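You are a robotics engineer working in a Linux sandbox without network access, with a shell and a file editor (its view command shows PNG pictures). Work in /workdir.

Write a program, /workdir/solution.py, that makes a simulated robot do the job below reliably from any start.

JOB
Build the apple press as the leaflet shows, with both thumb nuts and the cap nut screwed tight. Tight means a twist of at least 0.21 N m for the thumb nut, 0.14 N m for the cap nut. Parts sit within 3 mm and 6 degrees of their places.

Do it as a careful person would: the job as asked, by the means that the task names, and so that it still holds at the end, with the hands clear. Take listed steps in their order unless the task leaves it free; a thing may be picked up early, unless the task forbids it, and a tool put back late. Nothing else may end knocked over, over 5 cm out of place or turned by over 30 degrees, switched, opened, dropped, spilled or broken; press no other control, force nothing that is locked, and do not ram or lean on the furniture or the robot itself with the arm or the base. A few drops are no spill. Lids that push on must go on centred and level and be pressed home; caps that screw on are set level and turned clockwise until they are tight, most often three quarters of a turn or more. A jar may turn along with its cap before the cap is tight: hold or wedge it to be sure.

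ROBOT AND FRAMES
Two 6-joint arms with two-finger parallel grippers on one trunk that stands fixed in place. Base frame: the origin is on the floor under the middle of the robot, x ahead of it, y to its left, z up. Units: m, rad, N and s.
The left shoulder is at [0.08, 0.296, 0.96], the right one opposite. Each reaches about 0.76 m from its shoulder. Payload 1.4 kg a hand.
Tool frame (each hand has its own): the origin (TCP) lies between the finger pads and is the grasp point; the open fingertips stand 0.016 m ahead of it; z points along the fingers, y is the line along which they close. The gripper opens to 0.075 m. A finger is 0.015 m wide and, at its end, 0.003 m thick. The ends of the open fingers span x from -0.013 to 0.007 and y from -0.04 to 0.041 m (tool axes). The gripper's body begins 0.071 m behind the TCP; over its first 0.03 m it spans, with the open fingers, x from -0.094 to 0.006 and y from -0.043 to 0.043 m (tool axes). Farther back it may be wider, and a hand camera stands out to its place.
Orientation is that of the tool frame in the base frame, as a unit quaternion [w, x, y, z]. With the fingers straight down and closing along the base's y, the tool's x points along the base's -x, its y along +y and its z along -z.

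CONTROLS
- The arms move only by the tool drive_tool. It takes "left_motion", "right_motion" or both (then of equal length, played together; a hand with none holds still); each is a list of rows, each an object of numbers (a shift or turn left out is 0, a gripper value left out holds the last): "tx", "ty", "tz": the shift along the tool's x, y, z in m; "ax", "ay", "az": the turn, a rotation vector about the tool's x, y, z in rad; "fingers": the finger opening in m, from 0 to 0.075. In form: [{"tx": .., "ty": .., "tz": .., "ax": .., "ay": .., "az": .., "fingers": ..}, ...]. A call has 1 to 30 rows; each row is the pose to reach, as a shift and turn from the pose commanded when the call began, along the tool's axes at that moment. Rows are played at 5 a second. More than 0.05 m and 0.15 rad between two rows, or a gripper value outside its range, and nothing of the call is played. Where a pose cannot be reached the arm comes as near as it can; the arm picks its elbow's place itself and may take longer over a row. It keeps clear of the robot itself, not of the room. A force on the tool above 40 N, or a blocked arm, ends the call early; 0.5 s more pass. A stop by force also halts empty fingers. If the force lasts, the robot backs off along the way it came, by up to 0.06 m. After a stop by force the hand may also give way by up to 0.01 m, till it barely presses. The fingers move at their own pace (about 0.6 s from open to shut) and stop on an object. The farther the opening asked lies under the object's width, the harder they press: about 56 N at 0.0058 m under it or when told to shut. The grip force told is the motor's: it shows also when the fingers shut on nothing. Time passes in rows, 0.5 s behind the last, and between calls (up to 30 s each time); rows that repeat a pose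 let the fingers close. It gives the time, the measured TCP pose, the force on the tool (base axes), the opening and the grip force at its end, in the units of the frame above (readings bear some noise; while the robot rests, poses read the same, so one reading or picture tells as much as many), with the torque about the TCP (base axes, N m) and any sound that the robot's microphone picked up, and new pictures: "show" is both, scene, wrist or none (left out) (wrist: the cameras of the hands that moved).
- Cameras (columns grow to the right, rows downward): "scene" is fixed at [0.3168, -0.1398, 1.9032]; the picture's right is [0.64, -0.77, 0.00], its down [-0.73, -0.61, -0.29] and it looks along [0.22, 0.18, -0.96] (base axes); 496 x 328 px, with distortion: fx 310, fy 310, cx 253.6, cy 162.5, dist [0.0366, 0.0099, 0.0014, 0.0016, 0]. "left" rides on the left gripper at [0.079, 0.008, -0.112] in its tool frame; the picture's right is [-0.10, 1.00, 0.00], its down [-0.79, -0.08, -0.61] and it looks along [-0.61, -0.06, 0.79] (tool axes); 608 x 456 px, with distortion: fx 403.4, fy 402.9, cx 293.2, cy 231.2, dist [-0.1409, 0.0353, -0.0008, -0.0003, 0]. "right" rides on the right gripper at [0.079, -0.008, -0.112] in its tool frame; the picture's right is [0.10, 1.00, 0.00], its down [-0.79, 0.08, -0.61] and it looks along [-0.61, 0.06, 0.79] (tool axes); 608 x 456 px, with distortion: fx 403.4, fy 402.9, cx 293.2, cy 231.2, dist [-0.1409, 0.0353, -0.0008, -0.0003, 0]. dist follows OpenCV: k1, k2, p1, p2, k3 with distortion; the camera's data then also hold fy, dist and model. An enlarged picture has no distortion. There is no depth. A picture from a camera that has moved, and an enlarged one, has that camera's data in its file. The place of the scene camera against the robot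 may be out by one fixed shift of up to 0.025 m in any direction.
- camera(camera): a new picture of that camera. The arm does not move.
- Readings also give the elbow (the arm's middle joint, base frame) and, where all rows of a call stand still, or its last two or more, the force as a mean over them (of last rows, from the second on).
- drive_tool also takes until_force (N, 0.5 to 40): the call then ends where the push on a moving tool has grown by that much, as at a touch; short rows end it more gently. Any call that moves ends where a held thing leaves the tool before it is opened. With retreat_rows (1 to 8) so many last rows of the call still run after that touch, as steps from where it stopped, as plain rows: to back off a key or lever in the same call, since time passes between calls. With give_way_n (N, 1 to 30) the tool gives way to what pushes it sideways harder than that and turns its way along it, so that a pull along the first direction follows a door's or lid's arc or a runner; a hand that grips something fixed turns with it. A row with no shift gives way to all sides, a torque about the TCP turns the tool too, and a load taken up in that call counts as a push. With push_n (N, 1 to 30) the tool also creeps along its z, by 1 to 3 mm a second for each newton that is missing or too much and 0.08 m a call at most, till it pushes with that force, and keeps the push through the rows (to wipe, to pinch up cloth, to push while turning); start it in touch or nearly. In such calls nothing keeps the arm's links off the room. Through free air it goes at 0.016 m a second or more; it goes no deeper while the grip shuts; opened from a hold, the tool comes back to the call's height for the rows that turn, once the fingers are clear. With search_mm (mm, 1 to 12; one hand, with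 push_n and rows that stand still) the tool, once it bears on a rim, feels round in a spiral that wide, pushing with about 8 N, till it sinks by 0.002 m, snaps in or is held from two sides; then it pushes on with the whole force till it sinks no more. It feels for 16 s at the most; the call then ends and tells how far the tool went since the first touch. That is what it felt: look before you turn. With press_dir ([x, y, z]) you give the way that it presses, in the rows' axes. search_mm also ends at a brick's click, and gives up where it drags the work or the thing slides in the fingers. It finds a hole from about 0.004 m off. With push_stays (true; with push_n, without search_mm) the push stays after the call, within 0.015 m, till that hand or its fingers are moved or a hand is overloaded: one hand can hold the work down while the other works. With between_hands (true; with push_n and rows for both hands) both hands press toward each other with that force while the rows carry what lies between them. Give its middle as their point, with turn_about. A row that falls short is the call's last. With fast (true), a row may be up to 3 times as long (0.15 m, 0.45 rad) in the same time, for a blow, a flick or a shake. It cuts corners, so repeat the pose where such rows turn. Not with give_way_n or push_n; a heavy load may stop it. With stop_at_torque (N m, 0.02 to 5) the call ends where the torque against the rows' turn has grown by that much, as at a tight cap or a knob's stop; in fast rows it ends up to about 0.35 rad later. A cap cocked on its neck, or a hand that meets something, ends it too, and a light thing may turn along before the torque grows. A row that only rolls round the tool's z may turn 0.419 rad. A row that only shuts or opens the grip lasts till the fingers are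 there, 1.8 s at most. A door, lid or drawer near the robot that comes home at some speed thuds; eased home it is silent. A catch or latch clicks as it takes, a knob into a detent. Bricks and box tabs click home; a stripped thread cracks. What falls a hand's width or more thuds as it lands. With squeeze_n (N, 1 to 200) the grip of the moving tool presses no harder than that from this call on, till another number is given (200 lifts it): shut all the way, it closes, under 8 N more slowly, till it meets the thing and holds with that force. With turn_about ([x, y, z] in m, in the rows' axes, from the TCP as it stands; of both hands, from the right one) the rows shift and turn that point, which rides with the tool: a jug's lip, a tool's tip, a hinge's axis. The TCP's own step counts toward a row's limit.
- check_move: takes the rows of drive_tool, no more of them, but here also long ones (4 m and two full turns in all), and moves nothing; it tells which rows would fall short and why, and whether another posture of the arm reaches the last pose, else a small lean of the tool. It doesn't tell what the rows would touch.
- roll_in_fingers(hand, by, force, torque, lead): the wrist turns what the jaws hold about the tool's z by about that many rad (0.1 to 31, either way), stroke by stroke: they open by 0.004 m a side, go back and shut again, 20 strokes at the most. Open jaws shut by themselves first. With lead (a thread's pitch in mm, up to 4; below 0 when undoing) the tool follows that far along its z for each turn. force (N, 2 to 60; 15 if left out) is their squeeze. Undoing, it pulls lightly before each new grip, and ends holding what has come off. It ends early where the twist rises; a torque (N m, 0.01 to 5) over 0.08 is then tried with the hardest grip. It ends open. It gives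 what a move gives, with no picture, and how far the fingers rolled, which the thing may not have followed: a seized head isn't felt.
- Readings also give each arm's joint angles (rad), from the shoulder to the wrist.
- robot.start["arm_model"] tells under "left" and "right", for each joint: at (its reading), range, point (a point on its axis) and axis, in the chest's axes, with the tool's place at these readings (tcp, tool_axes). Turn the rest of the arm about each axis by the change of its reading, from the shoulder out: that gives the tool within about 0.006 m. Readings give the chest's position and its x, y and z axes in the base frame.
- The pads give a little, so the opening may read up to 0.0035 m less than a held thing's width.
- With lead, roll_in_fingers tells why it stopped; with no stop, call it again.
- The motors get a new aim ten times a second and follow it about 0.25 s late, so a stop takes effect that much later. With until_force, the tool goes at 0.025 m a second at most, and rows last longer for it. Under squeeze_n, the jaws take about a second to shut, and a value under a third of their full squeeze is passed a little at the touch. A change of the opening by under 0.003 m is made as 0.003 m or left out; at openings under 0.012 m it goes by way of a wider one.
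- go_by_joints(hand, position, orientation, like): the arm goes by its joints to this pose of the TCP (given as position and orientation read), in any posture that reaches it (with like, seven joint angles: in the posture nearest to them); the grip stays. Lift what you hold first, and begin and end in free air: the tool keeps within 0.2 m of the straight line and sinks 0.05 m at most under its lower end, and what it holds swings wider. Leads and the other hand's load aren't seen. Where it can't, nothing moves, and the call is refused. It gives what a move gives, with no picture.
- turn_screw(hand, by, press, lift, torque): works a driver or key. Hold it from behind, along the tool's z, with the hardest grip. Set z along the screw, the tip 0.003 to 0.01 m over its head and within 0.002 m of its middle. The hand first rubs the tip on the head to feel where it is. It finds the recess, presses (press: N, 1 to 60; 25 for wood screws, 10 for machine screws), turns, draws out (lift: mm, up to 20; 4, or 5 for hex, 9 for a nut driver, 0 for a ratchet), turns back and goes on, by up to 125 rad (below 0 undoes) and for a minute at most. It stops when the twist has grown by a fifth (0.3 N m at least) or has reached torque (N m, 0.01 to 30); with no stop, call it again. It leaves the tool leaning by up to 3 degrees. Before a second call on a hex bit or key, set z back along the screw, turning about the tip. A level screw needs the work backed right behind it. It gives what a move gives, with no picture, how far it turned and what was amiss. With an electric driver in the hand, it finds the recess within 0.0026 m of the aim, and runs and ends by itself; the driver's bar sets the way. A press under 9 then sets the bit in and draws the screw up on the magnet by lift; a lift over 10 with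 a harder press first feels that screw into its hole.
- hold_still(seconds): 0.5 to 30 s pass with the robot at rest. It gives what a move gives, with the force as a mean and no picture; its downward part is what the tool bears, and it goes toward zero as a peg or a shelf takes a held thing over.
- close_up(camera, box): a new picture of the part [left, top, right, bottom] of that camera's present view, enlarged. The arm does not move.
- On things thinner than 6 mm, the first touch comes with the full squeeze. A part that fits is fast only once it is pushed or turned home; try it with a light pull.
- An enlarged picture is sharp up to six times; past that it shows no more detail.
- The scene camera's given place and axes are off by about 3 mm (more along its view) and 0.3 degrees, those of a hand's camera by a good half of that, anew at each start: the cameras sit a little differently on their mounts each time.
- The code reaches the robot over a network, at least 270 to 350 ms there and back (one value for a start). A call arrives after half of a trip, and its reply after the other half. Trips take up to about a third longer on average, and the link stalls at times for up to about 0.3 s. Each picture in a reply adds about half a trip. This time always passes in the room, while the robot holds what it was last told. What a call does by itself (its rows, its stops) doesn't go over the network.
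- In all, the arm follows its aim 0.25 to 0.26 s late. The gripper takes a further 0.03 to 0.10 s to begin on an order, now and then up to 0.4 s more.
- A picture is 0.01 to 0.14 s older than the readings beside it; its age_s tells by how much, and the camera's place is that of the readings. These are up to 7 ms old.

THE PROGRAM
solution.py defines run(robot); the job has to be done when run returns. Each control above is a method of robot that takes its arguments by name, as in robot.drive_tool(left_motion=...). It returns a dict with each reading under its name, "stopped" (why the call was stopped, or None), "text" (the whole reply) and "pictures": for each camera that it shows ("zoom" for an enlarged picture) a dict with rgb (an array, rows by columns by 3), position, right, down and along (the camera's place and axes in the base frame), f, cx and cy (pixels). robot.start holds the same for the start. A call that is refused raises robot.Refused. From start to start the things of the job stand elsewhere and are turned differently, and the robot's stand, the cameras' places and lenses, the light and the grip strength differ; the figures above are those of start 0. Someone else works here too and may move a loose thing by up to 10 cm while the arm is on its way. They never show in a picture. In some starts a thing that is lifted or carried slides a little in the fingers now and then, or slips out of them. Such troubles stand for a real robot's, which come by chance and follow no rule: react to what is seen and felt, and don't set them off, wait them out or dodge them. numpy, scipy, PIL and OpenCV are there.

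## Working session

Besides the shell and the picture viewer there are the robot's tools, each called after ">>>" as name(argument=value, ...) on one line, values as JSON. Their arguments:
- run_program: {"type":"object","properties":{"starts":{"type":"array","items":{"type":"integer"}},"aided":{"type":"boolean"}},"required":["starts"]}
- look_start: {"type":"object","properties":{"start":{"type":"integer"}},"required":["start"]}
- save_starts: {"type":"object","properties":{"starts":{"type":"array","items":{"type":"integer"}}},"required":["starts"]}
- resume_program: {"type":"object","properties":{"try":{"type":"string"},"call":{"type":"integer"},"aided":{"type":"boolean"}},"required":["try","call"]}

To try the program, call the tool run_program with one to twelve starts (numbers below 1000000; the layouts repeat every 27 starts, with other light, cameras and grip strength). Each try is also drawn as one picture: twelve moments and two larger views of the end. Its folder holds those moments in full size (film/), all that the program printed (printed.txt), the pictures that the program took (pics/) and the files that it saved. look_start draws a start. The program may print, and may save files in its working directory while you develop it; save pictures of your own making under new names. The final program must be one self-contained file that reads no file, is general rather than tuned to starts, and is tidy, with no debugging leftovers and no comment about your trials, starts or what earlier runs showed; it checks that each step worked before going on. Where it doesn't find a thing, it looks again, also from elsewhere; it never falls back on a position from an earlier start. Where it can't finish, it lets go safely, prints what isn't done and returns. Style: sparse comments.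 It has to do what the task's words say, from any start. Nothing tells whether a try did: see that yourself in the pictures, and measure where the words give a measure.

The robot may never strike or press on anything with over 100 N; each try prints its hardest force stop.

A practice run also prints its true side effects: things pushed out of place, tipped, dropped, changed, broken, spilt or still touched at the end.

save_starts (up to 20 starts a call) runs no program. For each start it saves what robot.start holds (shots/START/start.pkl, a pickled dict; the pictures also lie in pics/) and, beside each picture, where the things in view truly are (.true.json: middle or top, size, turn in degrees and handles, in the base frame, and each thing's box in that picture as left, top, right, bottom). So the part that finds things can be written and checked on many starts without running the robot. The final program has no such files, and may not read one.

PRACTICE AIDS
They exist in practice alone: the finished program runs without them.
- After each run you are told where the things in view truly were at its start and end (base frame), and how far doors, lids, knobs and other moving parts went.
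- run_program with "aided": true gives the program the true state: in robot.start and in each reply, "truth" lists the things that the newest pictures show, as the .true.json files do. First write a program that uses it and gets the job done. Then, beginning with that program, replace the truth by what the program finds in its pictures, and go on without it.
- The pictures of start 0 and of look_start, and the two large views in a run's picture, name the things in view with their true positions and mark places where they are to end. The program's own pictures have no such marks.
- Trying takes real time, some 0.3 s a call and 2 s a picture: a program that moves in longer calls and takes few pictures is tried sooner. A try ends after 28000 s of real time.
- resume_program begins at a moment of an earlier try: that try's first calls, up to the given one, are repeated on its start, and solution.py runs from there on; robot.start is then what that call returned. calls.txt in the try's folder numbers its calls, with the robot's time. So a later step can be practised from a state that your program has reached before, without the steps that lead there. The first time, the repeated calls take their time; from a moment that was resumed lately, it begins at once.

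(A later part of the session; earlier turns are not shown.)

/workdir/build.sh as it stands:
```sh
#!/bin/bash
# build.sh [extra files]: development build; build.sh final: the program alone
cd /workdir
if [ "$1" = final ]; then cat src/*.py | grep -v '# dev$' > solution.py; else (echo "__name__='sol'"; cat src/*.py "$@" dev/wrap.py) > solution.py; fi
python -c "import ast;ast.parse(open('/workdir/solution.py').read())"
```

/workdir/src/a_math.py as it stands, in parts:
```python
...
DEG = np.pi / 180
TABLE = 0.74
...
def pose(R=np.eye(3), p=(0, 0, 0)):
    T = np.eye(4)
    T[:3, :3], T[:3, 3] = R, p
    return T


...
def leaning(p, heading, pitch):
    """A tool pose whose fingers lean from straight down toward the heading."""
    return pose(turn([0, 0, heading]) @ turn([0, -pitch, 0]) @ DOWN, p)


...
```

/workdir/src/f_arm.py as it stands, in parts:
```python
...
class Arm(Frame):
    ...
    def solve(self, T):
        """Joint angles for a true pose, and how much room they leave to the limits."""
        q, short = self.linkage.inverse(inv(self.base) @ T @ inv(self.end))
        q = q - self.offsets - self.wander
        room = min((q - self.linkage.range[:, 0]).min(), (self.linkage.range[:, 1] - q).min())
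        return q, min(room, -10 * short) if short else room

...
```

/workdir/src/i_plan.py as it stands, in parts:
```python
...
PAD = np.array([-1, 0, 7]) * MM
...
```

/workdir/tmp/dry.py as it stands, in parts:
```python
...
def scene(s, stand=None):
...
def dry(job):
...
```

```bash
cd /workdir && cat dev/wrap.py dev/off.py dev/ed.py tmp/pics.py tmp/dry.py tmp/dry2.py tmp/t3.py; cat shots/0/pics/*scene*.true.json | head -c 3000; ls shots/0 shots/0/pics
```

```text
# ---- development only
import pickle, time, sys, types, traceback
np.set_printoptions(precision=3, suppress=True, linewidth=170)
_m = types.ModuleType('sol'); _m.__dict__.update(globals()); sys.modules['sol'] = _m
LOG = []
class Recorder:
    def __init__(self, robot):
        self.__dict__.update(robot=robot, start=robot.start, Refused=robot.Refused, n=0, t=0, truth={})
        LOG.append(('start', {}, self.pack(robot.start), 0))
    def pack(self, r):
        return {k: (v if k != 'pictures' else {c: {a: (b if a != 'rgb' else cv2.imencode('.png', b, [16, 1])[1]) for a, b in p.items()} for c, p in v.items()}) for k, v in r.items()}
    def __getattr__(self, name):
        def call(**kw):
            t = time.time()
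            try: r = getattr(self.robot, name)(**kw)
            except self.Refused as e:
                self.n += 1; LOG.append((name, kw, {'refused': str(e)}, 0)); print('REFUSED', name, e); raise
            self.n += 1; self.t = r.get('time_s', self.t)
            LOG.append((name, kw, self.pack(r), time.time() - t))
            extra = [l for l in r['text'].split('\n') if not l.startswith(('left', 'right', 'time_s', 'chest', 'truth'))] if name not in ('camera', 'close_up') else []
            if r.get('stopped') or extra: note(f'  {name}:', r.get('stopped'), '|'.join(extra)[:300])
            return r
        return call
    def __reduce__(self): return (_same_robot, ())
def _same_robot(): return _m.ROBOT
_m._same_robot = _same_robot; _m.Recorder = Recorder
NOTES = sys.stdout if 'Fake' in sys.modules['__main__'].__dict__ or 'glob' in sys.modules['__main__'].__dict__ else open('notes.txt', 'w')
def note(*a): print(f'[{_m.ROBOT.n}] {_m.ROBOT.t:.0f}s', *a, flush=True, file=sys.stdout if NOTES.name != 'notes.txt' else NOTES)
def tell(*a): note(*a); print(f'[{_m.ROBOT.n}] {_m.ROBOT.t:.0f}s', *a, flush=True)
def mmdeg(T): return np.round(log(T) / np.r_[[MM] * 3, [DEG] * 3], 1).tolist()
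def checkpoint(obj, name):
    for sh in list(HANDS.values()): pass
    pickle.dump(obj, open(f'ck_{_m.ROBOT.n:04d}_{name}.pkl', 'wb'))
MOVES = []
_follow = Arm.follow
def follow(self, path, *a, **k):
    q0 = self.angles.copy(); r = _follow(self, path, *a, **k)
    MOVES.append(dict(n=_m.ROBOT.n, side=self.side, q0=q0, path=np.array(path), cmd=self.command.copy(), q=self.q.copy(), ang=self.angles, drive=self.drive.copy(), fr=self.friction.copy(), bias=self.bias.copy(), held=self.held and self.held.name, free=k.get('free', True), miss=log(inv(self.place(path[-1])) @ self.T), dp=self.T[:3, 3] - self.place(path[-1])[:3, 3]))
    return r
Arm.follow = follow
_observe = World.observe
HOOK = None
def observe(self, view, body, *a, **k):
    t = time.process_time(); m = _observe(self, view, body, *a, **k)
    note(f'  see {view.camera.name} f{view.f[0]:.0f} {body.name}: n={m.count} q={m.quality:.2f} s={m.surprise:.1f}', 'ok' if m.good else 'BAD', mmdeg(inv(m.prior) @ m.T), f'{time.process_time() - t:.2f}s')
    if HOOK: HOOK(self, view, body, m)
    return m
World.observe = observe
_run = run
def run(robot):
    _m.ROBOT = Recorder(robot)
    try:
        _run(_m.ROBOT)
    finally:
        if type(robot).__name__ != 'Fake': pickle.dump((LOG, MOVES), open('log.pkl', 'wb'))
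# offline helpers: exec this after building
import glob, os, json, sys
__name__ = 'sol'
exec(compile(open('/workdir/solution.py').read(), '/workdir/solution.py', 'exec'))
def rundir(run): return sorted(glob.glob(f'/workdir/runs/{run}*'))[0]
def unpack(r):
    r = dict(r)
    if 'pictures' in r: r['pictures'] = {c: {**p, 'rgb': cv2.imdecode(p['rgb'], 1)} for c, p in r['pictures'].items()}
    return r
class Done(BaseException): pass
class Fake:
    fake = True
    class Refused(Exception): pass
    def __init__(self, run, stop=10**9):
        self.L, self.M = pickle.load(open(rundir(run) + '/log.pkl', 'rb')); self.start = unpack(self.L[0][2]); self.i = 0; self.stop = stop
    def __getattr__(self, name):
        def call(**kw):
            self.i += 1
            if self.i >= len(self.L) or self.i > self.stop: raise Done()
            n, _, r, _ = self.L[self.i]
            if (n in ('camera', 'close_up')) != (name in ('camera', 'close_up')): print('DIVERGED at', self.i, n, name); raise Done()
            if 'refused' in r: raise self.Refused(r['refused'])
            r = unpack(r)
            if r.get('pictures'): p = list(r['pictures'].values())[0]; r['pictures'] = {k: p for k in ('zoom', 'left', 'right', 'scene')}
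            return r
        return call
def replay(run_, stop=10**9):
    try: run(Fake(run_, stop))
    except Done: pass
def canvas(view, sc=1.0, gam=0.7):
    im = (255 * (view.rgb[:, :, ::-1] / 255.) ** gam).astype(np.uint8)
    return cv2.resize(im, None, fx=sc, fy=sc, interpolation=cv2.INTER_CUBIC if sc >= 1 else cv2.INTER_AREA)
def draw(im, m, sc=1.0, col=(0, 255, 0), T=None):
    if not hasattr(m, 'P'): return im
    for u in m.view.pixels(apply(m.T if T is None else T, m.P)): cv2.circle(im, tuple(np.round(((u + .5) * sc - .5) * 16).astype(int)), 11, col, -1, cv2.LINE_AA, 4)
    return im
def sheet(I, cols, name='tmp/s.png'):
    H = max(i.shape[0] for i in I); W = max(i.shape[1] for i in I)
    I = [cv2.copyMakeBorder(i, 0, H - i.shape[0], 0, W - i.shape[1], 0) for i in I]
    while len(I) % cols: I.append(I[0] * 0)
    cv2.imwrite('/workdir/' + name, np.vstack([np.hstack(I[i:i + cols]) for i in range(0, len(I), cols)]))
def truth_of(s):
    T = {}
    for c in ('scene', 'left', 'right'):
        for t in json.load(open(f'/workdir/shots/{s % 27}/pics/000_{c}.true.json'))['things']: T.setdefault(t['name'], set()).add((*t['centre'], t['yaw']))
    return T
class Shot:
    def __init__(self, s): self.start = pickle.load(open(f'/workdir/shots/{s}/start.pkl', 'rb'))
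import inspect, io, contextlib
def views_of(run_):
    """replays a run; gives {call: (view, camera pose, hand shape, hand pose)} and the world"""
    V = {}; W = []; old = Eyes.shoot
    def shoot(self, camera, *a, **k):
        v = old(self, camera, *a, **k); W[:] = [self.world]
        arm = camera.parent; v.T = camera.T.copy(); v.hand = [(arm.hand.shape, arm.T.copy())] if arm else []; V[_m.ROBOT.n] = v
        return v
    Eyes.shoot = shoot
    global HOOK
    def HOOK(w, v, b, m): v.T = v.camera.T.copy()
    with contextlib.redirect_stdout(io.StringIO()): replay(run_)
    Eyes.shoot = old
    return V, W[0]
def seen_points(v, sh, T, others=(), px=5):
    eye = inv(T)[:3, 3]; P, D = sh.outline(eye, px * norm(eye - sh.centre) / v.f[0]); C = apply(T, P); uv = v.pixels(C)
    ok = v.inside(uv) & (C[:, 2] > 0.02); i = np.flatnonzero(ok); ok[i] = ~sh.hides(P[i], eye)
    for o, To in list(v.hand) + list(others):
        To = inv(To) @ v.T; i = np.flatnonzero(ok); ok[i] = ~o.hides(apply(To, C[i]), To[:3, 3], 0.3 * MM)
    t = v.pixels(apply(T, P + 1e-4 * D)) - uv; t /= norm(t)[:, None] + 1e-12
    return P, uv, np.c_[t[:, 1], -t[:, 0]], ok
def fit_dims(make, views, B, free, par={}, sched=(10, 7, 5, 3, 2, 1.5, 1.2), others=(), body_sd=(5, .3, .05, 3), view_sd=(0.7, 0.1), wp=0.2):
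    par = {**{k: p.default for k, p in inspect.signature(make).parameters.items()}, **par}; p0 = dict(par); nf = len(free); nv = len(views)
    X = np.zeros(6 + 6 * nv); Lw = np.r_[np.full(nf, wp), 1 / np.diag(spread(*body_sd)), np.tile(1 / np.diag(spread(view_sd[0], view_sd[0], view_sd[1], view_sd[1])), nv)] * 8
    def Tof(X, m): return exp(X[6 + 6 * m:12 + 6 * m]) @ inv(views[m].T) @ B @ exp(X[:6])
    div = Shape._divide
    for sig in sched:
        sh = make(**par); shs = [make(**{**par, k: par[k] + 0.02}) for k in free]; Js = []; pos = []; st = []
        for m, v in enumerate(views):
            T = Tof(X, m); rec = []
            def d1(l, s): rec.append(div(l, s)); return rec[-1]
            Shape._divide = staticmethod(d1); P, uv, n, ok = seen_points(v, sh, T, others); J = np.zeros((len(P), nf + len(X))); eye = inv(T)[:3, 3]
            for k, s2 in enumerate(shs):
                it = iter(rec); Shape._divide = staticmethod(lambda l, s: next(it)); P2 = s2.outline(eye, 5 * norm(eye - sh.centre) / v.f[0])[0]
                if len(P2) == len(P): J[:, k] = ((v.pixels(apply(T, P2)) - uv) * n).sum(1) / 0.02
            Shape._divide = staticmethod(div)
            for k in list(range(6)) + list(range(6 + 6 * m, 12 + 6 * m)):
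                X2 = X.copy(); X2[k] += 1e-5; J[:, nf + k] = ((v.pixels(apply(Tof(X2, m), P)) - uv) * n).sum(1) / 1e-5
            a, b = v.peaks(uv[ok], n[ok], 31); Js.append(J[ok]); pos.append(a); st.append(b)
        J = np.vstack(Js); pos = np.vstack(pos); a = np.vstack(st); x = np.zeros(J.shape[1]); off = np.r_[[par[k] - p0[k] for k in free], X]
        for it in range(8):
            w = a * np.exp(-.5 * ((pos - (J @ x)[:, None]) / sig) ** 2); Wt = w.sum(1); r = (w * pos).sum(1) / (Wt + 1e-9); Wt = Wt / (Wt + .15) / sig ** 2
            H = (J.T * Wt) @ J + np.diag(Lw); x = np.linalg.solve(H, (J.T * Wt) @ r - Lw * off)
        for k, key in enumerate(free): par[key] += x[k]
        X += x[nf:]
    sd = np.sqrt(np.diag(np.linalg.inv(H)) * 8)
    print(' '.join(f'{k}={par[k]:.2f}({sd[i]:.2f})' for i, k in enumerate(free)), 'inl', round(float((Wt * sig ** 2).mean()), 2), 'body', mmdeg(exp(X[:6])))
    return par, [Tof(X, m) for m in range(nv)], B @ exp(X[:6])
def overlay(v, sh, T, sc=1.0, others=(), im=None, col=(0, 255, 0)):
    im = canvas(v, sc) if im is None else im; P, uv, n, ok = seen_points(v, sh, T, others, 5 / sc)
    for u in uv[ok]: cv2.circle(im, tuple(np.round(((u + .5) * sc - .5) * 16).astype(int)), 11, col, -1, cv2.LINE_AA, 4)
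    return im
def edit(p,*pairs):
    p='/workdir/'+p; s=open(p).read()
    for a,b in pairs:
        assert s.count(a)==1,(p,s.count(a),a)
        s=s.replace(a,b)
    open(p,'w').write(s)
import sys
exec(open('/workdir/dev/off.py').read())
L,M=pickle.load(open(rundir(sys.argv[1])+'/log.pkl','rb'))
P={i:list(l[2]['pictures'].items())[0] for i,l in enumerate(L) if l[2].get('pictures')}
if len(sys.argv)==2: print([(i,L[i][1].get('camera'),round(p['f'])) for i,(c,p) in P.items()]); sys.exit()
ids=[]
for part in sys.argv[2].split(','):
    if '-' in part: a,b=part.split('-'); ids+=[i for i in range(int(a),int(b)+1) if i in P]
    else: ids.append(int(part))
cols=int(sys.argv[3]); sc=float(sys.argv[4]); gam=float(sys.argv[5]) if len(sys.argv)>5 else 0.75
I=[]
for i in ids:
    c,p=P[i]; im=cv2.imdecode(p['rgb'],1)[:,:,::-1]; o=(255*(im/255.)**gam).astype(np.uint8)
    o=cv2.resize(o,None,fx=sc,fy=sc,interpolation=cv2.INTER_AREA if sc<1 else cv2.INTER_CUBIC)
    cv2.putText(o,f'{i} {L[i][1].get("camera")}',(4,14),0,0.5,(0,255,255),1); I.append(o)
sheet(I,cols)
exec(open('/workdir/dev/off.py').read())
def scene(s, stand=None):
    job=Job(Shot(s)); TR={k:np.array(sorted(v)) for k,v in truth_of(s).items()}; f=job.finder; S=spread(1,1,1,1); job.world.floor=TABLE
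    def T(name,i=0,z=TABLE): x,y,_,yaw=TR[name][i]; return flat(x,y,z,yaw*DEG)
    job.stand=f.add(STAND,None,T('press stand')@flat(0,0.0122) if stand is None else stand,S)
    for k,n in ((RING,'socket ring'),(HOOP,'basket hoop'),(PLATE,'pressing plate'),(WHEEL,'hand wheel')): f.add(k,None,T(n),S)
    for i in range(len(TR.get('thumb nut',[]))): f.add(NUT,None,T('thumb nut',i),S)
    while len(job.every(NUT))<2: f.add(NUT,None,flat(0.55,-0.33+0.06*len(job.every(NUT)),TABLE),S)
    f.add(CAP,None,flat(0.54,-0.39,TABLE),S)
    b=f.add(BEAM,None,T('press beam',z=TABLE+BEAM.foot),S); f.add(REST,None,grounded(b.T,TABLE),S)
    st=TR['oak stave']; assert len(st)==8
    rack=f.add(RACK,None,flat(*st[:,:2].mean(0),TABLE,st[0,3]*DEG),S)
    for x,y in SLOTS: f.add(STAVE,rack,flat(x,y,STAVE.foot),S)
    for arm in (job.left,job.right): arm.q=arm.solve(leaning((0.27, arm.sign * 0.36, 1.0), arm.sign * 15 * DEG, 10 * DEG))[0]
    return job
def do(job,task,label):
    t=time.time()
    try: body,grip,seat=task.plan()
    except Setback: return f'{label}:FAIL'
    body.put(task.parent,seat,spread(1,1,1,1)); task.done=body
    extra=f'/{np.diff(task.stroke(grip))[0]/-DEG:.0f}' if isinstance(task,ScrewTask) else ''
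    return f'{label}:{task.cost:.1f}/{grip.pitch/DEG:.0f}{extra}'+(f'[{time.time()-t:.0f}s]' if time.time()-t>3 else '')
def dry(job):
    L,R,st=job.left,job.right,job.stand; o=[]; eight=lambda z:[flat(z=z*MM,yaw=k*np.pi/4) for k in range(8)]
    ring=job.one(RING)
    o.append(do(job,Task(R,[ring],wall_grips(57.15,19,20.8),st,eight(39.8),22,13),'ring')); ring.put(st,flat(z=0.0398),spread(1,1,1,1))
    left=job.every(STAVE); pockets=[flat(yaw=k*np.pi/4)@flat(0.0572,0,0.003) for k in range(8)]
    pockets.sort(key=lambda P:-norm(((ring.T@P)[:3,3]-L.linkage.foot)[:2]))
    for P in pockets:
        t=StaveTask(L,left,stave_grips(),ring,[P,P@flat(yaw=np.pi)],17); o.append(do(job,t,'s'))
        if hasattr(t,'done'): left.remove(t.done)
    o.append(do(job,Task(R,[job.one(HOOP)],wall_grips(62.75,25.2,2.8),st,eight(137.3),16,1),'hoop'))
    o.append(do(job,Task(R,[job.one(PLATE)],round_grips(62,26.3,9),st,[flat(z=0.0612,yaw=k*np.pi/12) for k in range(24)],104,12),'plate'))
    o.append(do(job,Task(L,[job.one(BEAM)],round_grips(34,15.8,9),st,[flat(z=0.185),flat(z=0.185,yaw=np.pi)],28,lift=45),'beam'))
    nuts=job.every(NUT); nuts[1].put(None,flat(0.36,0.04,TABLE),spread(1,1,1,1))
    for arm,nut in zip((R,L),nuts): o.append(do(job,ScrewTask(arm,[nut],round_grips(12,29.5,9),st,[flat(-arm.sign*0.0985,0,0.202)],10),'nut'))
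    o.append(do(job,Task(R,[job.one(WHEEL)],round_grips(12.5,32,5,4,np.pi/4),st,[flat(z=0.233,yaw=k*np.pi/2) for k in range(4)],24),'wheel'))
    o.append(do(job,ScrewTask(R,[job.one(CAP)],round_grips(12,26.2,9),st,[flat(z=0.247)],10),'cap'))
    return ' '.join(o)
if len(sys.argv)>1:
    for x,y,yaw in ((0.5,0,-90),(0.53,0,-90),(0.56,0,-90),(0.59,0,-90),(0.53,-0.04,-90),(0.53,0.03,-90),(0.53,0,-75),(0.53,0,-105)):
        t=time.time(); print(x,y,yaw,dry(scene(int(sys.argv[1]),flat(x,y,TABLE,yaw*DEG))),f'{time.time()-t:.0f}s',flush=True)
sys_argv=__import__('sys').argv; args=sys_argv[1:]; del sys_argv[1:]
exec(open('/workdir/tmp/dry.py').read())
for s in map(int,args):
    job=scene(s); t=time.time(); p=plan_haul(job.world,job.stand); a=job.stand.T
    if p: job.stand.rel=p[2][-1]
    b=job.stand.T
    print(s,a[:2,3],round(yaw_of(a)/DEG),'->',b[:2,3],round(yaw_of(b)/DEG),p and (p[0].side,round(p[1].pitch/DEG)),f'{time.time()-t:.1f}s',dry(job),flush=True)

def run(robot):
    job = Job(robot)
    job.look_around()
    for b in job.world.bodies:
        if b.kind not in (STAVE, REST): print(b.name, np.round(apply(b.T, b.shape.centre)[:2], 3), round(yaw_of(b.T) / DEG), end='; ')
{"time_s": 0.0, "things": [{"name": "press stand", "centre": [0.566, 0.017, 0.846], "size": [0.228, 0.2, 0.212], "yaw": -90.0, "tilt": 0, "foot_top_z": [0.74, 0.952], "box": [236, 142, 296, 206]}, {"name": "socket ring", "centre": [0.656, -0.206, 0.75], "size": [0.135, 0.135, 0.02], "yaw": -86.0, "tilt": 0, "foot_top_z": [0.74, 0.76], "box": [305, 179, 344, 217]}, {"name": "oak stave", "centre": [0.45, 0.342, 0.805], "size": [0.014, 0.035, 0.11], "yaw": -102.0, "tilt": 0, "foot_top_z": [0.75, 0.86], "box": [173, 138, 185, 150]}, {"name": "oak stave", "centre": [0.518, 0.328, 0.805], "size": [0.014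, 0.035, 0.11], "yaw": -102.0, "tilt": 0, "foot_top_z": [0.75, 0.86], "box": [188, 125, 200, 142]}, {"name": "oak stave", "centre": [0.44, 0.293, 0.805], "size": [0.014, 0.035, 0.11], "yaw": -102.0, "tilt": 0, "foot_top_z": [0.75, 0.86], "box": [180, 146, 193, 161]}, {"name": "oak stave", "centre": [0.508, 0.279, 0.805], "size": [0.014, 0.035, 0.11], "yaw": -102.0, "tilt": 0, "foot_top_z": [0.75, 0.86], "box": [195, 135, 207, 151]}, {"name": "oak stave", "centre": [0.498, 0.23, 0.805], "size": [0.014, 0.035, 0.11], "yaw": -102.0, "tilt": 0, "foot_top_z": [0.75, 0.86], "box": [203, 146, 215, 160]}, {"name": "oak stave", "centre": [0.43, 0.244, 0.805], "size": [0.014, 0.035, 0.11], "yaw": -102.0, "tilt": 0, "foot_top_z": [0.75, 0.86], "box": [187, 156, 201, 171]}, {"name": "oak stave", "centre": [0.42, 0.195, 0.805], "size": [0.014, 0.035, 0.11], "yaw": -102.0, "tilt": 0, "foot_top_z": [0.75, 0.86], "box": [195, 167, 209, 181]}, {"name": "oak stave", "centre": [0.488, 0.181, 0.805], "size": [0.014, 0.035, 0.11], "yaw": -102.0, "tilt": 0, "foot_top_z": [0.75, 0.86], "box": [211, 155, 223, 171]}, {"name": "basket hoop", "centre": [0.729, -0.4, 0.753], "size": [0.128, 0.128, 0.026], "yaw": -85.0, "tilt": 0, "foot_top_z": [0.74, 0.766], "box": [359, 197, 400, 235]}, {"name": "pressing plate", "centre": [0.449, -0.183, 0.774], "size": [0.094, 0.094, 0.069], "yaw": -94.0, "tilt": 0, "foot_top_z": [0.74, 0.809], "box": [273, 223, 299, 250]}, {"name": "press beam", "centre": [0.665, 0.283, 0.808], "size": [0.23, 0.04, 0.107], "yaw": -116.0, "tilt": 0, "foot_top_z": [0.755, 0.862], "box": [213, 88, 242, 142]}, {"name": "hand wheel", "centre": [0.438, -0.387, 0.747], "size": [0.107, 0.107, 0.014], "yaw": -75.0, "tilt": 0, "foot_top_z": [0.74, 0.754], "box": [314, 261, 347, 295]}, {"name":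 "thumb nut", "centre": [0.431, -0.091, 0.748], "size": [0.029, 0.029, 0.017], "yaw": -86.0, "tilt": 0, "foot_top_z": [0.74, 0.757], "box": [259, 220, 267, 228]}, {"name": "thumb nut", "centre": [0.533, -0.271, 0.748], "size": [0.029, 0.029, 0.017], "yaw": -58.0, "tilt": 0, "foot_top_z": [0.74, 0.757], "box": [315, 230, 323, 239]}]}shots/0:
pics
start.pkl

shots/0/pics:
000_left.json
000_left.png
000_left.true.json
000_right.json
000_right.png
000_right.true.json
000_scene.json
000_scene.png
000_scene.true.json
```

View /workdir/start0/pics/000_scene.png

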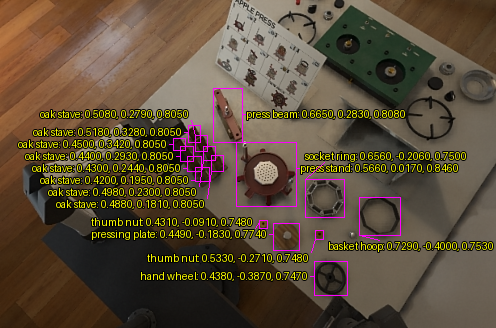

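```bash
cd /workdir && ls tmp pics runs | head -120; ls runs/001*/pics runs/002*/pics | head -50
```

```text
pics:

runs:
003_start1
004_start1
005_start0
006_start0
007_start0
008_start12
008_start19
009_start0
009_start16
009_start25
009_start7
010_start0
011_start0
012_start0
013_start0
014_start0
014_start9
015_start0
015_start9
016_start9
017_start16
017_start20
017_start3
017_start8

tmp:
a.png
a1.py
a2.py
b.png
dry.py
dry2.py
e1.py
e2.py
e3.py
e4.py
f1.py
f2.py
f3.py
g1.py
g2.py
m0.png
m1.png
m2.png
mont.py
o1.txt
o2.txt
p1.py
p2.py
p3.py
p4.py
pics.py
poses.pkl
reach.py
s.png
s1.png
sheet.py
t1.py
t2.py
t3.py
tr.pyls: cannot access 'runs/001*/pics': No such file or directory
ls: cannot access 'runs/002*/pics': No such file or directory
```

```bash
cd /workdir && ls runs/003*/pics runs/004*/pics runs/005*/pics | head -80; cat runs/003*/calls.txt | head -30
```

```text
runs/003_start1/pics:
000_left.json
000_left.png
000_right.json
000_right.png
000_scene.json
000_scene.png

runs/004_start1/pics:
000_left.json
000_left.png
000_right.json
000_right.png
000_scene.json
000_scene.png
001_zoom.json
001_zoom.png
002_zoom.json
002_zoom.png
003_zoom.json
003_zoom.png
004_zoom.json
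004_zoom.png
005_zoom.json
005_zoom.png
006_zoom.json
006_zoom.png
007_zoom.json
007_zoom.png
008_zoom.json
008_zoom.png
009_zoom.json
009_zoom.png
010_zoom.json
010_zoom.png

runs/005_start0/pics:
000_left.json
000_left.png
000_right.json
000_right.png
000_scene.json
000_scene.png
002_left.json
002_left.png
004_left.json
004_left.png
007_left.json
007_left.png
009_left.json
009_left.png
011_left.json
011_left.png
014_left.json
014_left.png
016_right.json
016_right.png
019_right.json
019_right.png
021_right.json
021_right.png
023_right.json
023_right.png
026_right.json
026_right.png
029_right.json
029_right.pngcat: 'runs/003*/calls.txt': No such file or directory
```

```bash
cd /workdir && python -c "
import cv2,glob
I=[cv2.imread(f) for f in sorted(glob.glob('runs/004*/pics/0*zoom.png'))]
print([i.shape for i in I])
import numpy as np
I=[cv2.resize(i,(496,328)) for i in I[:6]]
cv2.imwrite('tmp/s.png',np.vstack([np.hstack(I[:3]),np.hstack(I[3:6])]))
"
```

```text
[(324, 496, 3), (324, 496, 3), (324, 496, 3), (324, 496, 3), (324, 496, 3), (324, 496, 3), (324, 496, 3), (324, 496, 3), (324, 496, 3), (324, 496, 3)]
```

View /workdir/tmp/s.png

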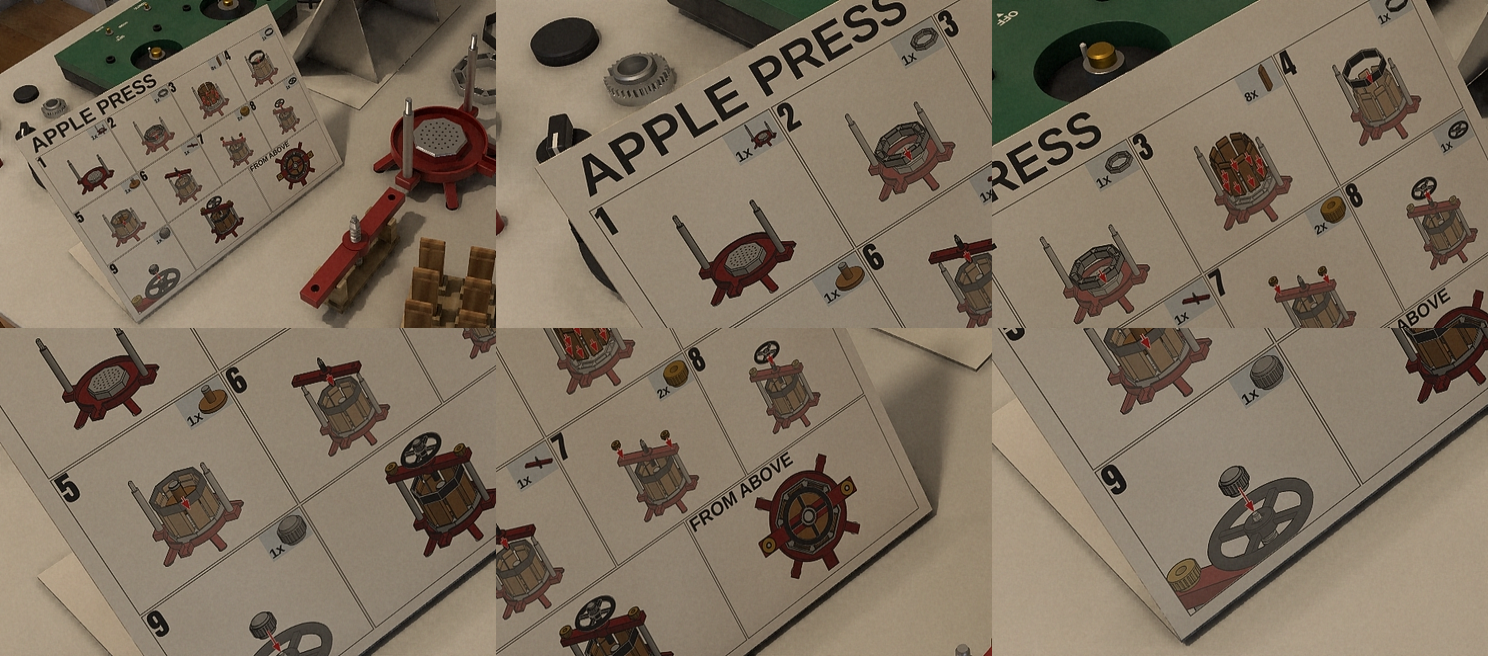

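```bash
cd /workdir && cat tmp/t2.py | head -70; ./build.sh tmp/t3.py; python tmp/dry2.py 0 3 9 2>&1 | tail -5
cat > tmp/r1.py <<'E'
sys_argv=__import__('sys').argv; del sys_argv[1:]
exec(open('/workdir/tmp/dry.py').read())
job=scene(0); R=job.right
print(R.linkage.range)
for x in (0.42,0.46,0.5,0.53):
  for name,y,z in (('nut',-0.0985,0.214),('cap',0,0.259)):
    p=np.array([x,y,TABLE+z]); ahead=np.arctan2(*(p-R.linkage.foot)[1::-1])
    print(x,name,[(d,round(R.solve(leaning(p,ahead,d*DEG)@pose(p=-PAD))[1],2)) for d in (0,5,10,15,20,25,30)])
E
python tmp/r1.py
```

```text
def run(robot):
    world = World(); world.floor = 0.88
    L, R = arms = [Arm(world, robot, s) for s in ('left', 'right')]
    eyes = Eyes(world, robot)
    view = View(robot.start['pictures']['scene'], eyes.scene)
    score, T = proposals(view, STAND, STAND.area, 1)[0]
    def add(kind, T, S):
        b = Body(world, kind.name, kind.shape, None, T, S); world.bodies.append(b); return b
    stand = add(STAND, T, spread(20, 0.3, 0.05, 4))
    world.observe(view, stand)
    eyes.look(eyes.scene, [stand], corners(stand))
    S = spread(4, 0.3, 0.05, 2); S0 = spread(4, 0.3, 0.05, 0.01)
    ring = add(RING, flat(0.658, -0.185, TABLE, -99 * DEG), S); hoop = add(HOOP, flat(0.726, -0.355, TABLE, -79 * DEG), S)
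    plate = add(PLATE, flat(0.448, -0.15, TABLE), S0); wheel = add(WHEEL, flat(0.438, -0.29, TABLE, -70 * DEG), S)
    nuts = [add(NUT, flat(x, y, TABLE), S0) for x, y in ((0.41, -0.06), (0.542, -0.193))]; cap = add(CAP, flat(0.537, -0.275, TABLE), S0)
    rack = add(RACK, flat(0.465, 0.281, TABLE, -105 * DEG), S); beam = add(BEAM, flat(0.619, 0.369, TABLE + 0.05, -87 * DEG), spread(4, 3, 0.05, 2))
    def visit(arm, body, views, pts=None, extra=()):
        for dist, steep, swing, roll in views:
            try: go_and_see(arm, apply(body.T, body.shape.centre), dist, steep, swing, roll)
            except Setback as e: note('setback', e); continue
            note(body.name, 'miss', MOVES[-1]['dp'] * 1e3, arm.q)
            eyes.look(arm.camera, [stand, arm.hand] + ([ring, hoop] if arm is R else []))
            if body is not stand: eyes.shoot(arm.camera, corners(body), 25)
    for arm in arms:
        visit(arm, stand, [(0.40, 45, 0, 0), (0.33, 55, 25 * arm.sign, -25 * arm.sign), (0.33, 35, -20 * arm.sign, 30 * arm.sign)])
        world.floor = TABLE
        if arm is L:
            visit(L, rack, [(0.33, 20, 0, 0), (0.3, 55, 25, 0), (0.3, 55, -30, 0), (0.27, 75, 0, 0)])
            visit(L, beam, [(0.33, 35, 0, 0), (0.3, 55, 30, 0), (0.3, 55, -30, 0), (0.27, 65, 0, 0)])
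        else:
            visit(R, cap, [(0.22, 20, 0, 0), (0.2, 50, -20, 0), (0.2, 65, 10, 0)])
            visit(R, nuts[1], [(0.22, 20, 0, 0), (0.2, 62, -25, 0)])
            visit(R, plate, [(0.27, 20, 0, 0), (0.25, 62, 20, 0)])
            visit(R, wheel, [(0.27, 15, 0, 0), (0.22, 60, -20, 0)])
            R.travel(leaning((0.42, -0.44, 0.79), -0.35, 0), 0.0)
            for z in np.arange(0.764, 0.744, -0.002):
                r = R.glide(leaning((0.42, -0.44, z), -0.35, 0), 0.1)
                note('touch', z, R.T[:3, 3] * 1e3, r['right_contact_force'])
            R.glide(leaning((0.42, -0.44, 0.79), -0.35, 0))
        arm.travel(leaning((0.24, arm.sign * 0.42, 1.0), arm.sign * 30 * DEG, 0))
    note('stand', stand.T[:3, 3], yaw_of(stand.T) / DEG, ring.T[:3, 3], hoop.T[:3, 3])
0 [0.578 0.017] -90 -> [0.493 0.025] -93 ('left', 25) 0.5s ring:1.9/32 s:3.1/32 s:4.5/55 s:3.6/48 s:2.7/25 s:4.0/25 s:5.1/48 s:4.7/18 s:5.1/25 hoop:2.8/48 plate:0.1/32 beam:0.6/40 nut:4.8/32/120 nut:5.9/25/120 wheel:1.0/40 cap:5.9/40/70
3 [0.624 0.011] -94 -> [0.493 0.012] -92 ('left', 25) 0.5s ring:2.4/40 s:3.4/32 s:4.7/55 s:3.7/48 s:2.9/25 s:4.3/25 s:5.3/48 s:4.8/18 s:5.4/25 hoop:2.4/40 plate:0.1/32 beam:0.2/32 nut:4.5/32/120 nut:6.0/40/140[5s] wheel:1.0/40 cap:5.9/48/100
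9 [0.621 0.035] -88 -> [0.512 0.013] -83 ('right', 32) 1.0s ring:1.9/32 s:3.3/40 s:3.9/48 s:3.9/48 s:3.0/25 s:3.9/25 s:5.3/48 s:4.8/25 s:6.7/25 hoop:2.9/48 plate:0.3/32 beam:0.4/32 nut:5.1/32/100 nut:4.9/32/120 wheel:1.1/40 cap:6.3/48/80
[[-3.019  2.583]
 [-1.536  2.059]
 [ 0.34   3.054]
 [-1.536  1.536]
 [ 0.035  3.107]
 [-2.059  2.059]]
0.42 nut [(0, np.float64(-0.03)), (5, np.float64(0.14)), (10, np.float64(0.29)), (15, np.float64(0.44)), (20, np.float64(0.57)), (25, np.float64(0.71)), (30, np.float64(0.84))]
0.42 cap [(0, np.float64(-0.53)), (5, np.float64(-0.35)), (10, np.float64(-0.19)), (15, np.float64(-0.05)), (20, np.float64(0.23)), (25, np.float64(0.42)), (30, np.float64(0.59))]
0.46 nut [(0, np.float64(-0.27)), (5, np.float64(-0.06)), (10, np.float64(0.17)), (15, np.float64(0.35)), (20, np.float64(0.51)), (25, np.float64(0.66)), (30, np.float64(0.8))]
0.46 cap [(0, np.float64(-0.8)), (5, np.float64(-0.62)), (10, np.float64(-0.44)), (15, np.float64(-0.25)), (20, np.float64(-0.1)), (25, np.float64(0.3)), (30, np.float64(0.51))]
0.5 nut [(0, np.float64(-0.45)), (5, np.float64(-0.27)), (10, np.float64(-0.11)), (15, np.float64(0.18)), (20, np.float64(0.4)), (25, np.float64(0.58)), (30, np.float64(0.74))]
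0.5 cap [(0, np.float64(-1.09)), (5, np.float64(-0.91)), (10, np.float64(-0.72)), (15, np.float64(-0.53)), (20, np.float64(-0.32)), (25, np.float64(-0.12)), (30, np.float64(0.28))]
0.53 nut [(0, np.float64(-0.7)), (5, np.float64(-0.51)), (10, np.float64(-0.32)), (15, np.float64(-0.12)), (20, np.float64(0.24)), (25, np.float64(0.48)), (30, np.float64(0.67))]
0.53 cap [(0, np.float64(-1.31)), (5, np.float64(-1.13)), (10, np.float64(-0.94)), (15, np.float64(-0.74)), (20, np.float64(-0.54)), (25, np.float64(-0.33)), (30, np.float64(-0.12))]
```

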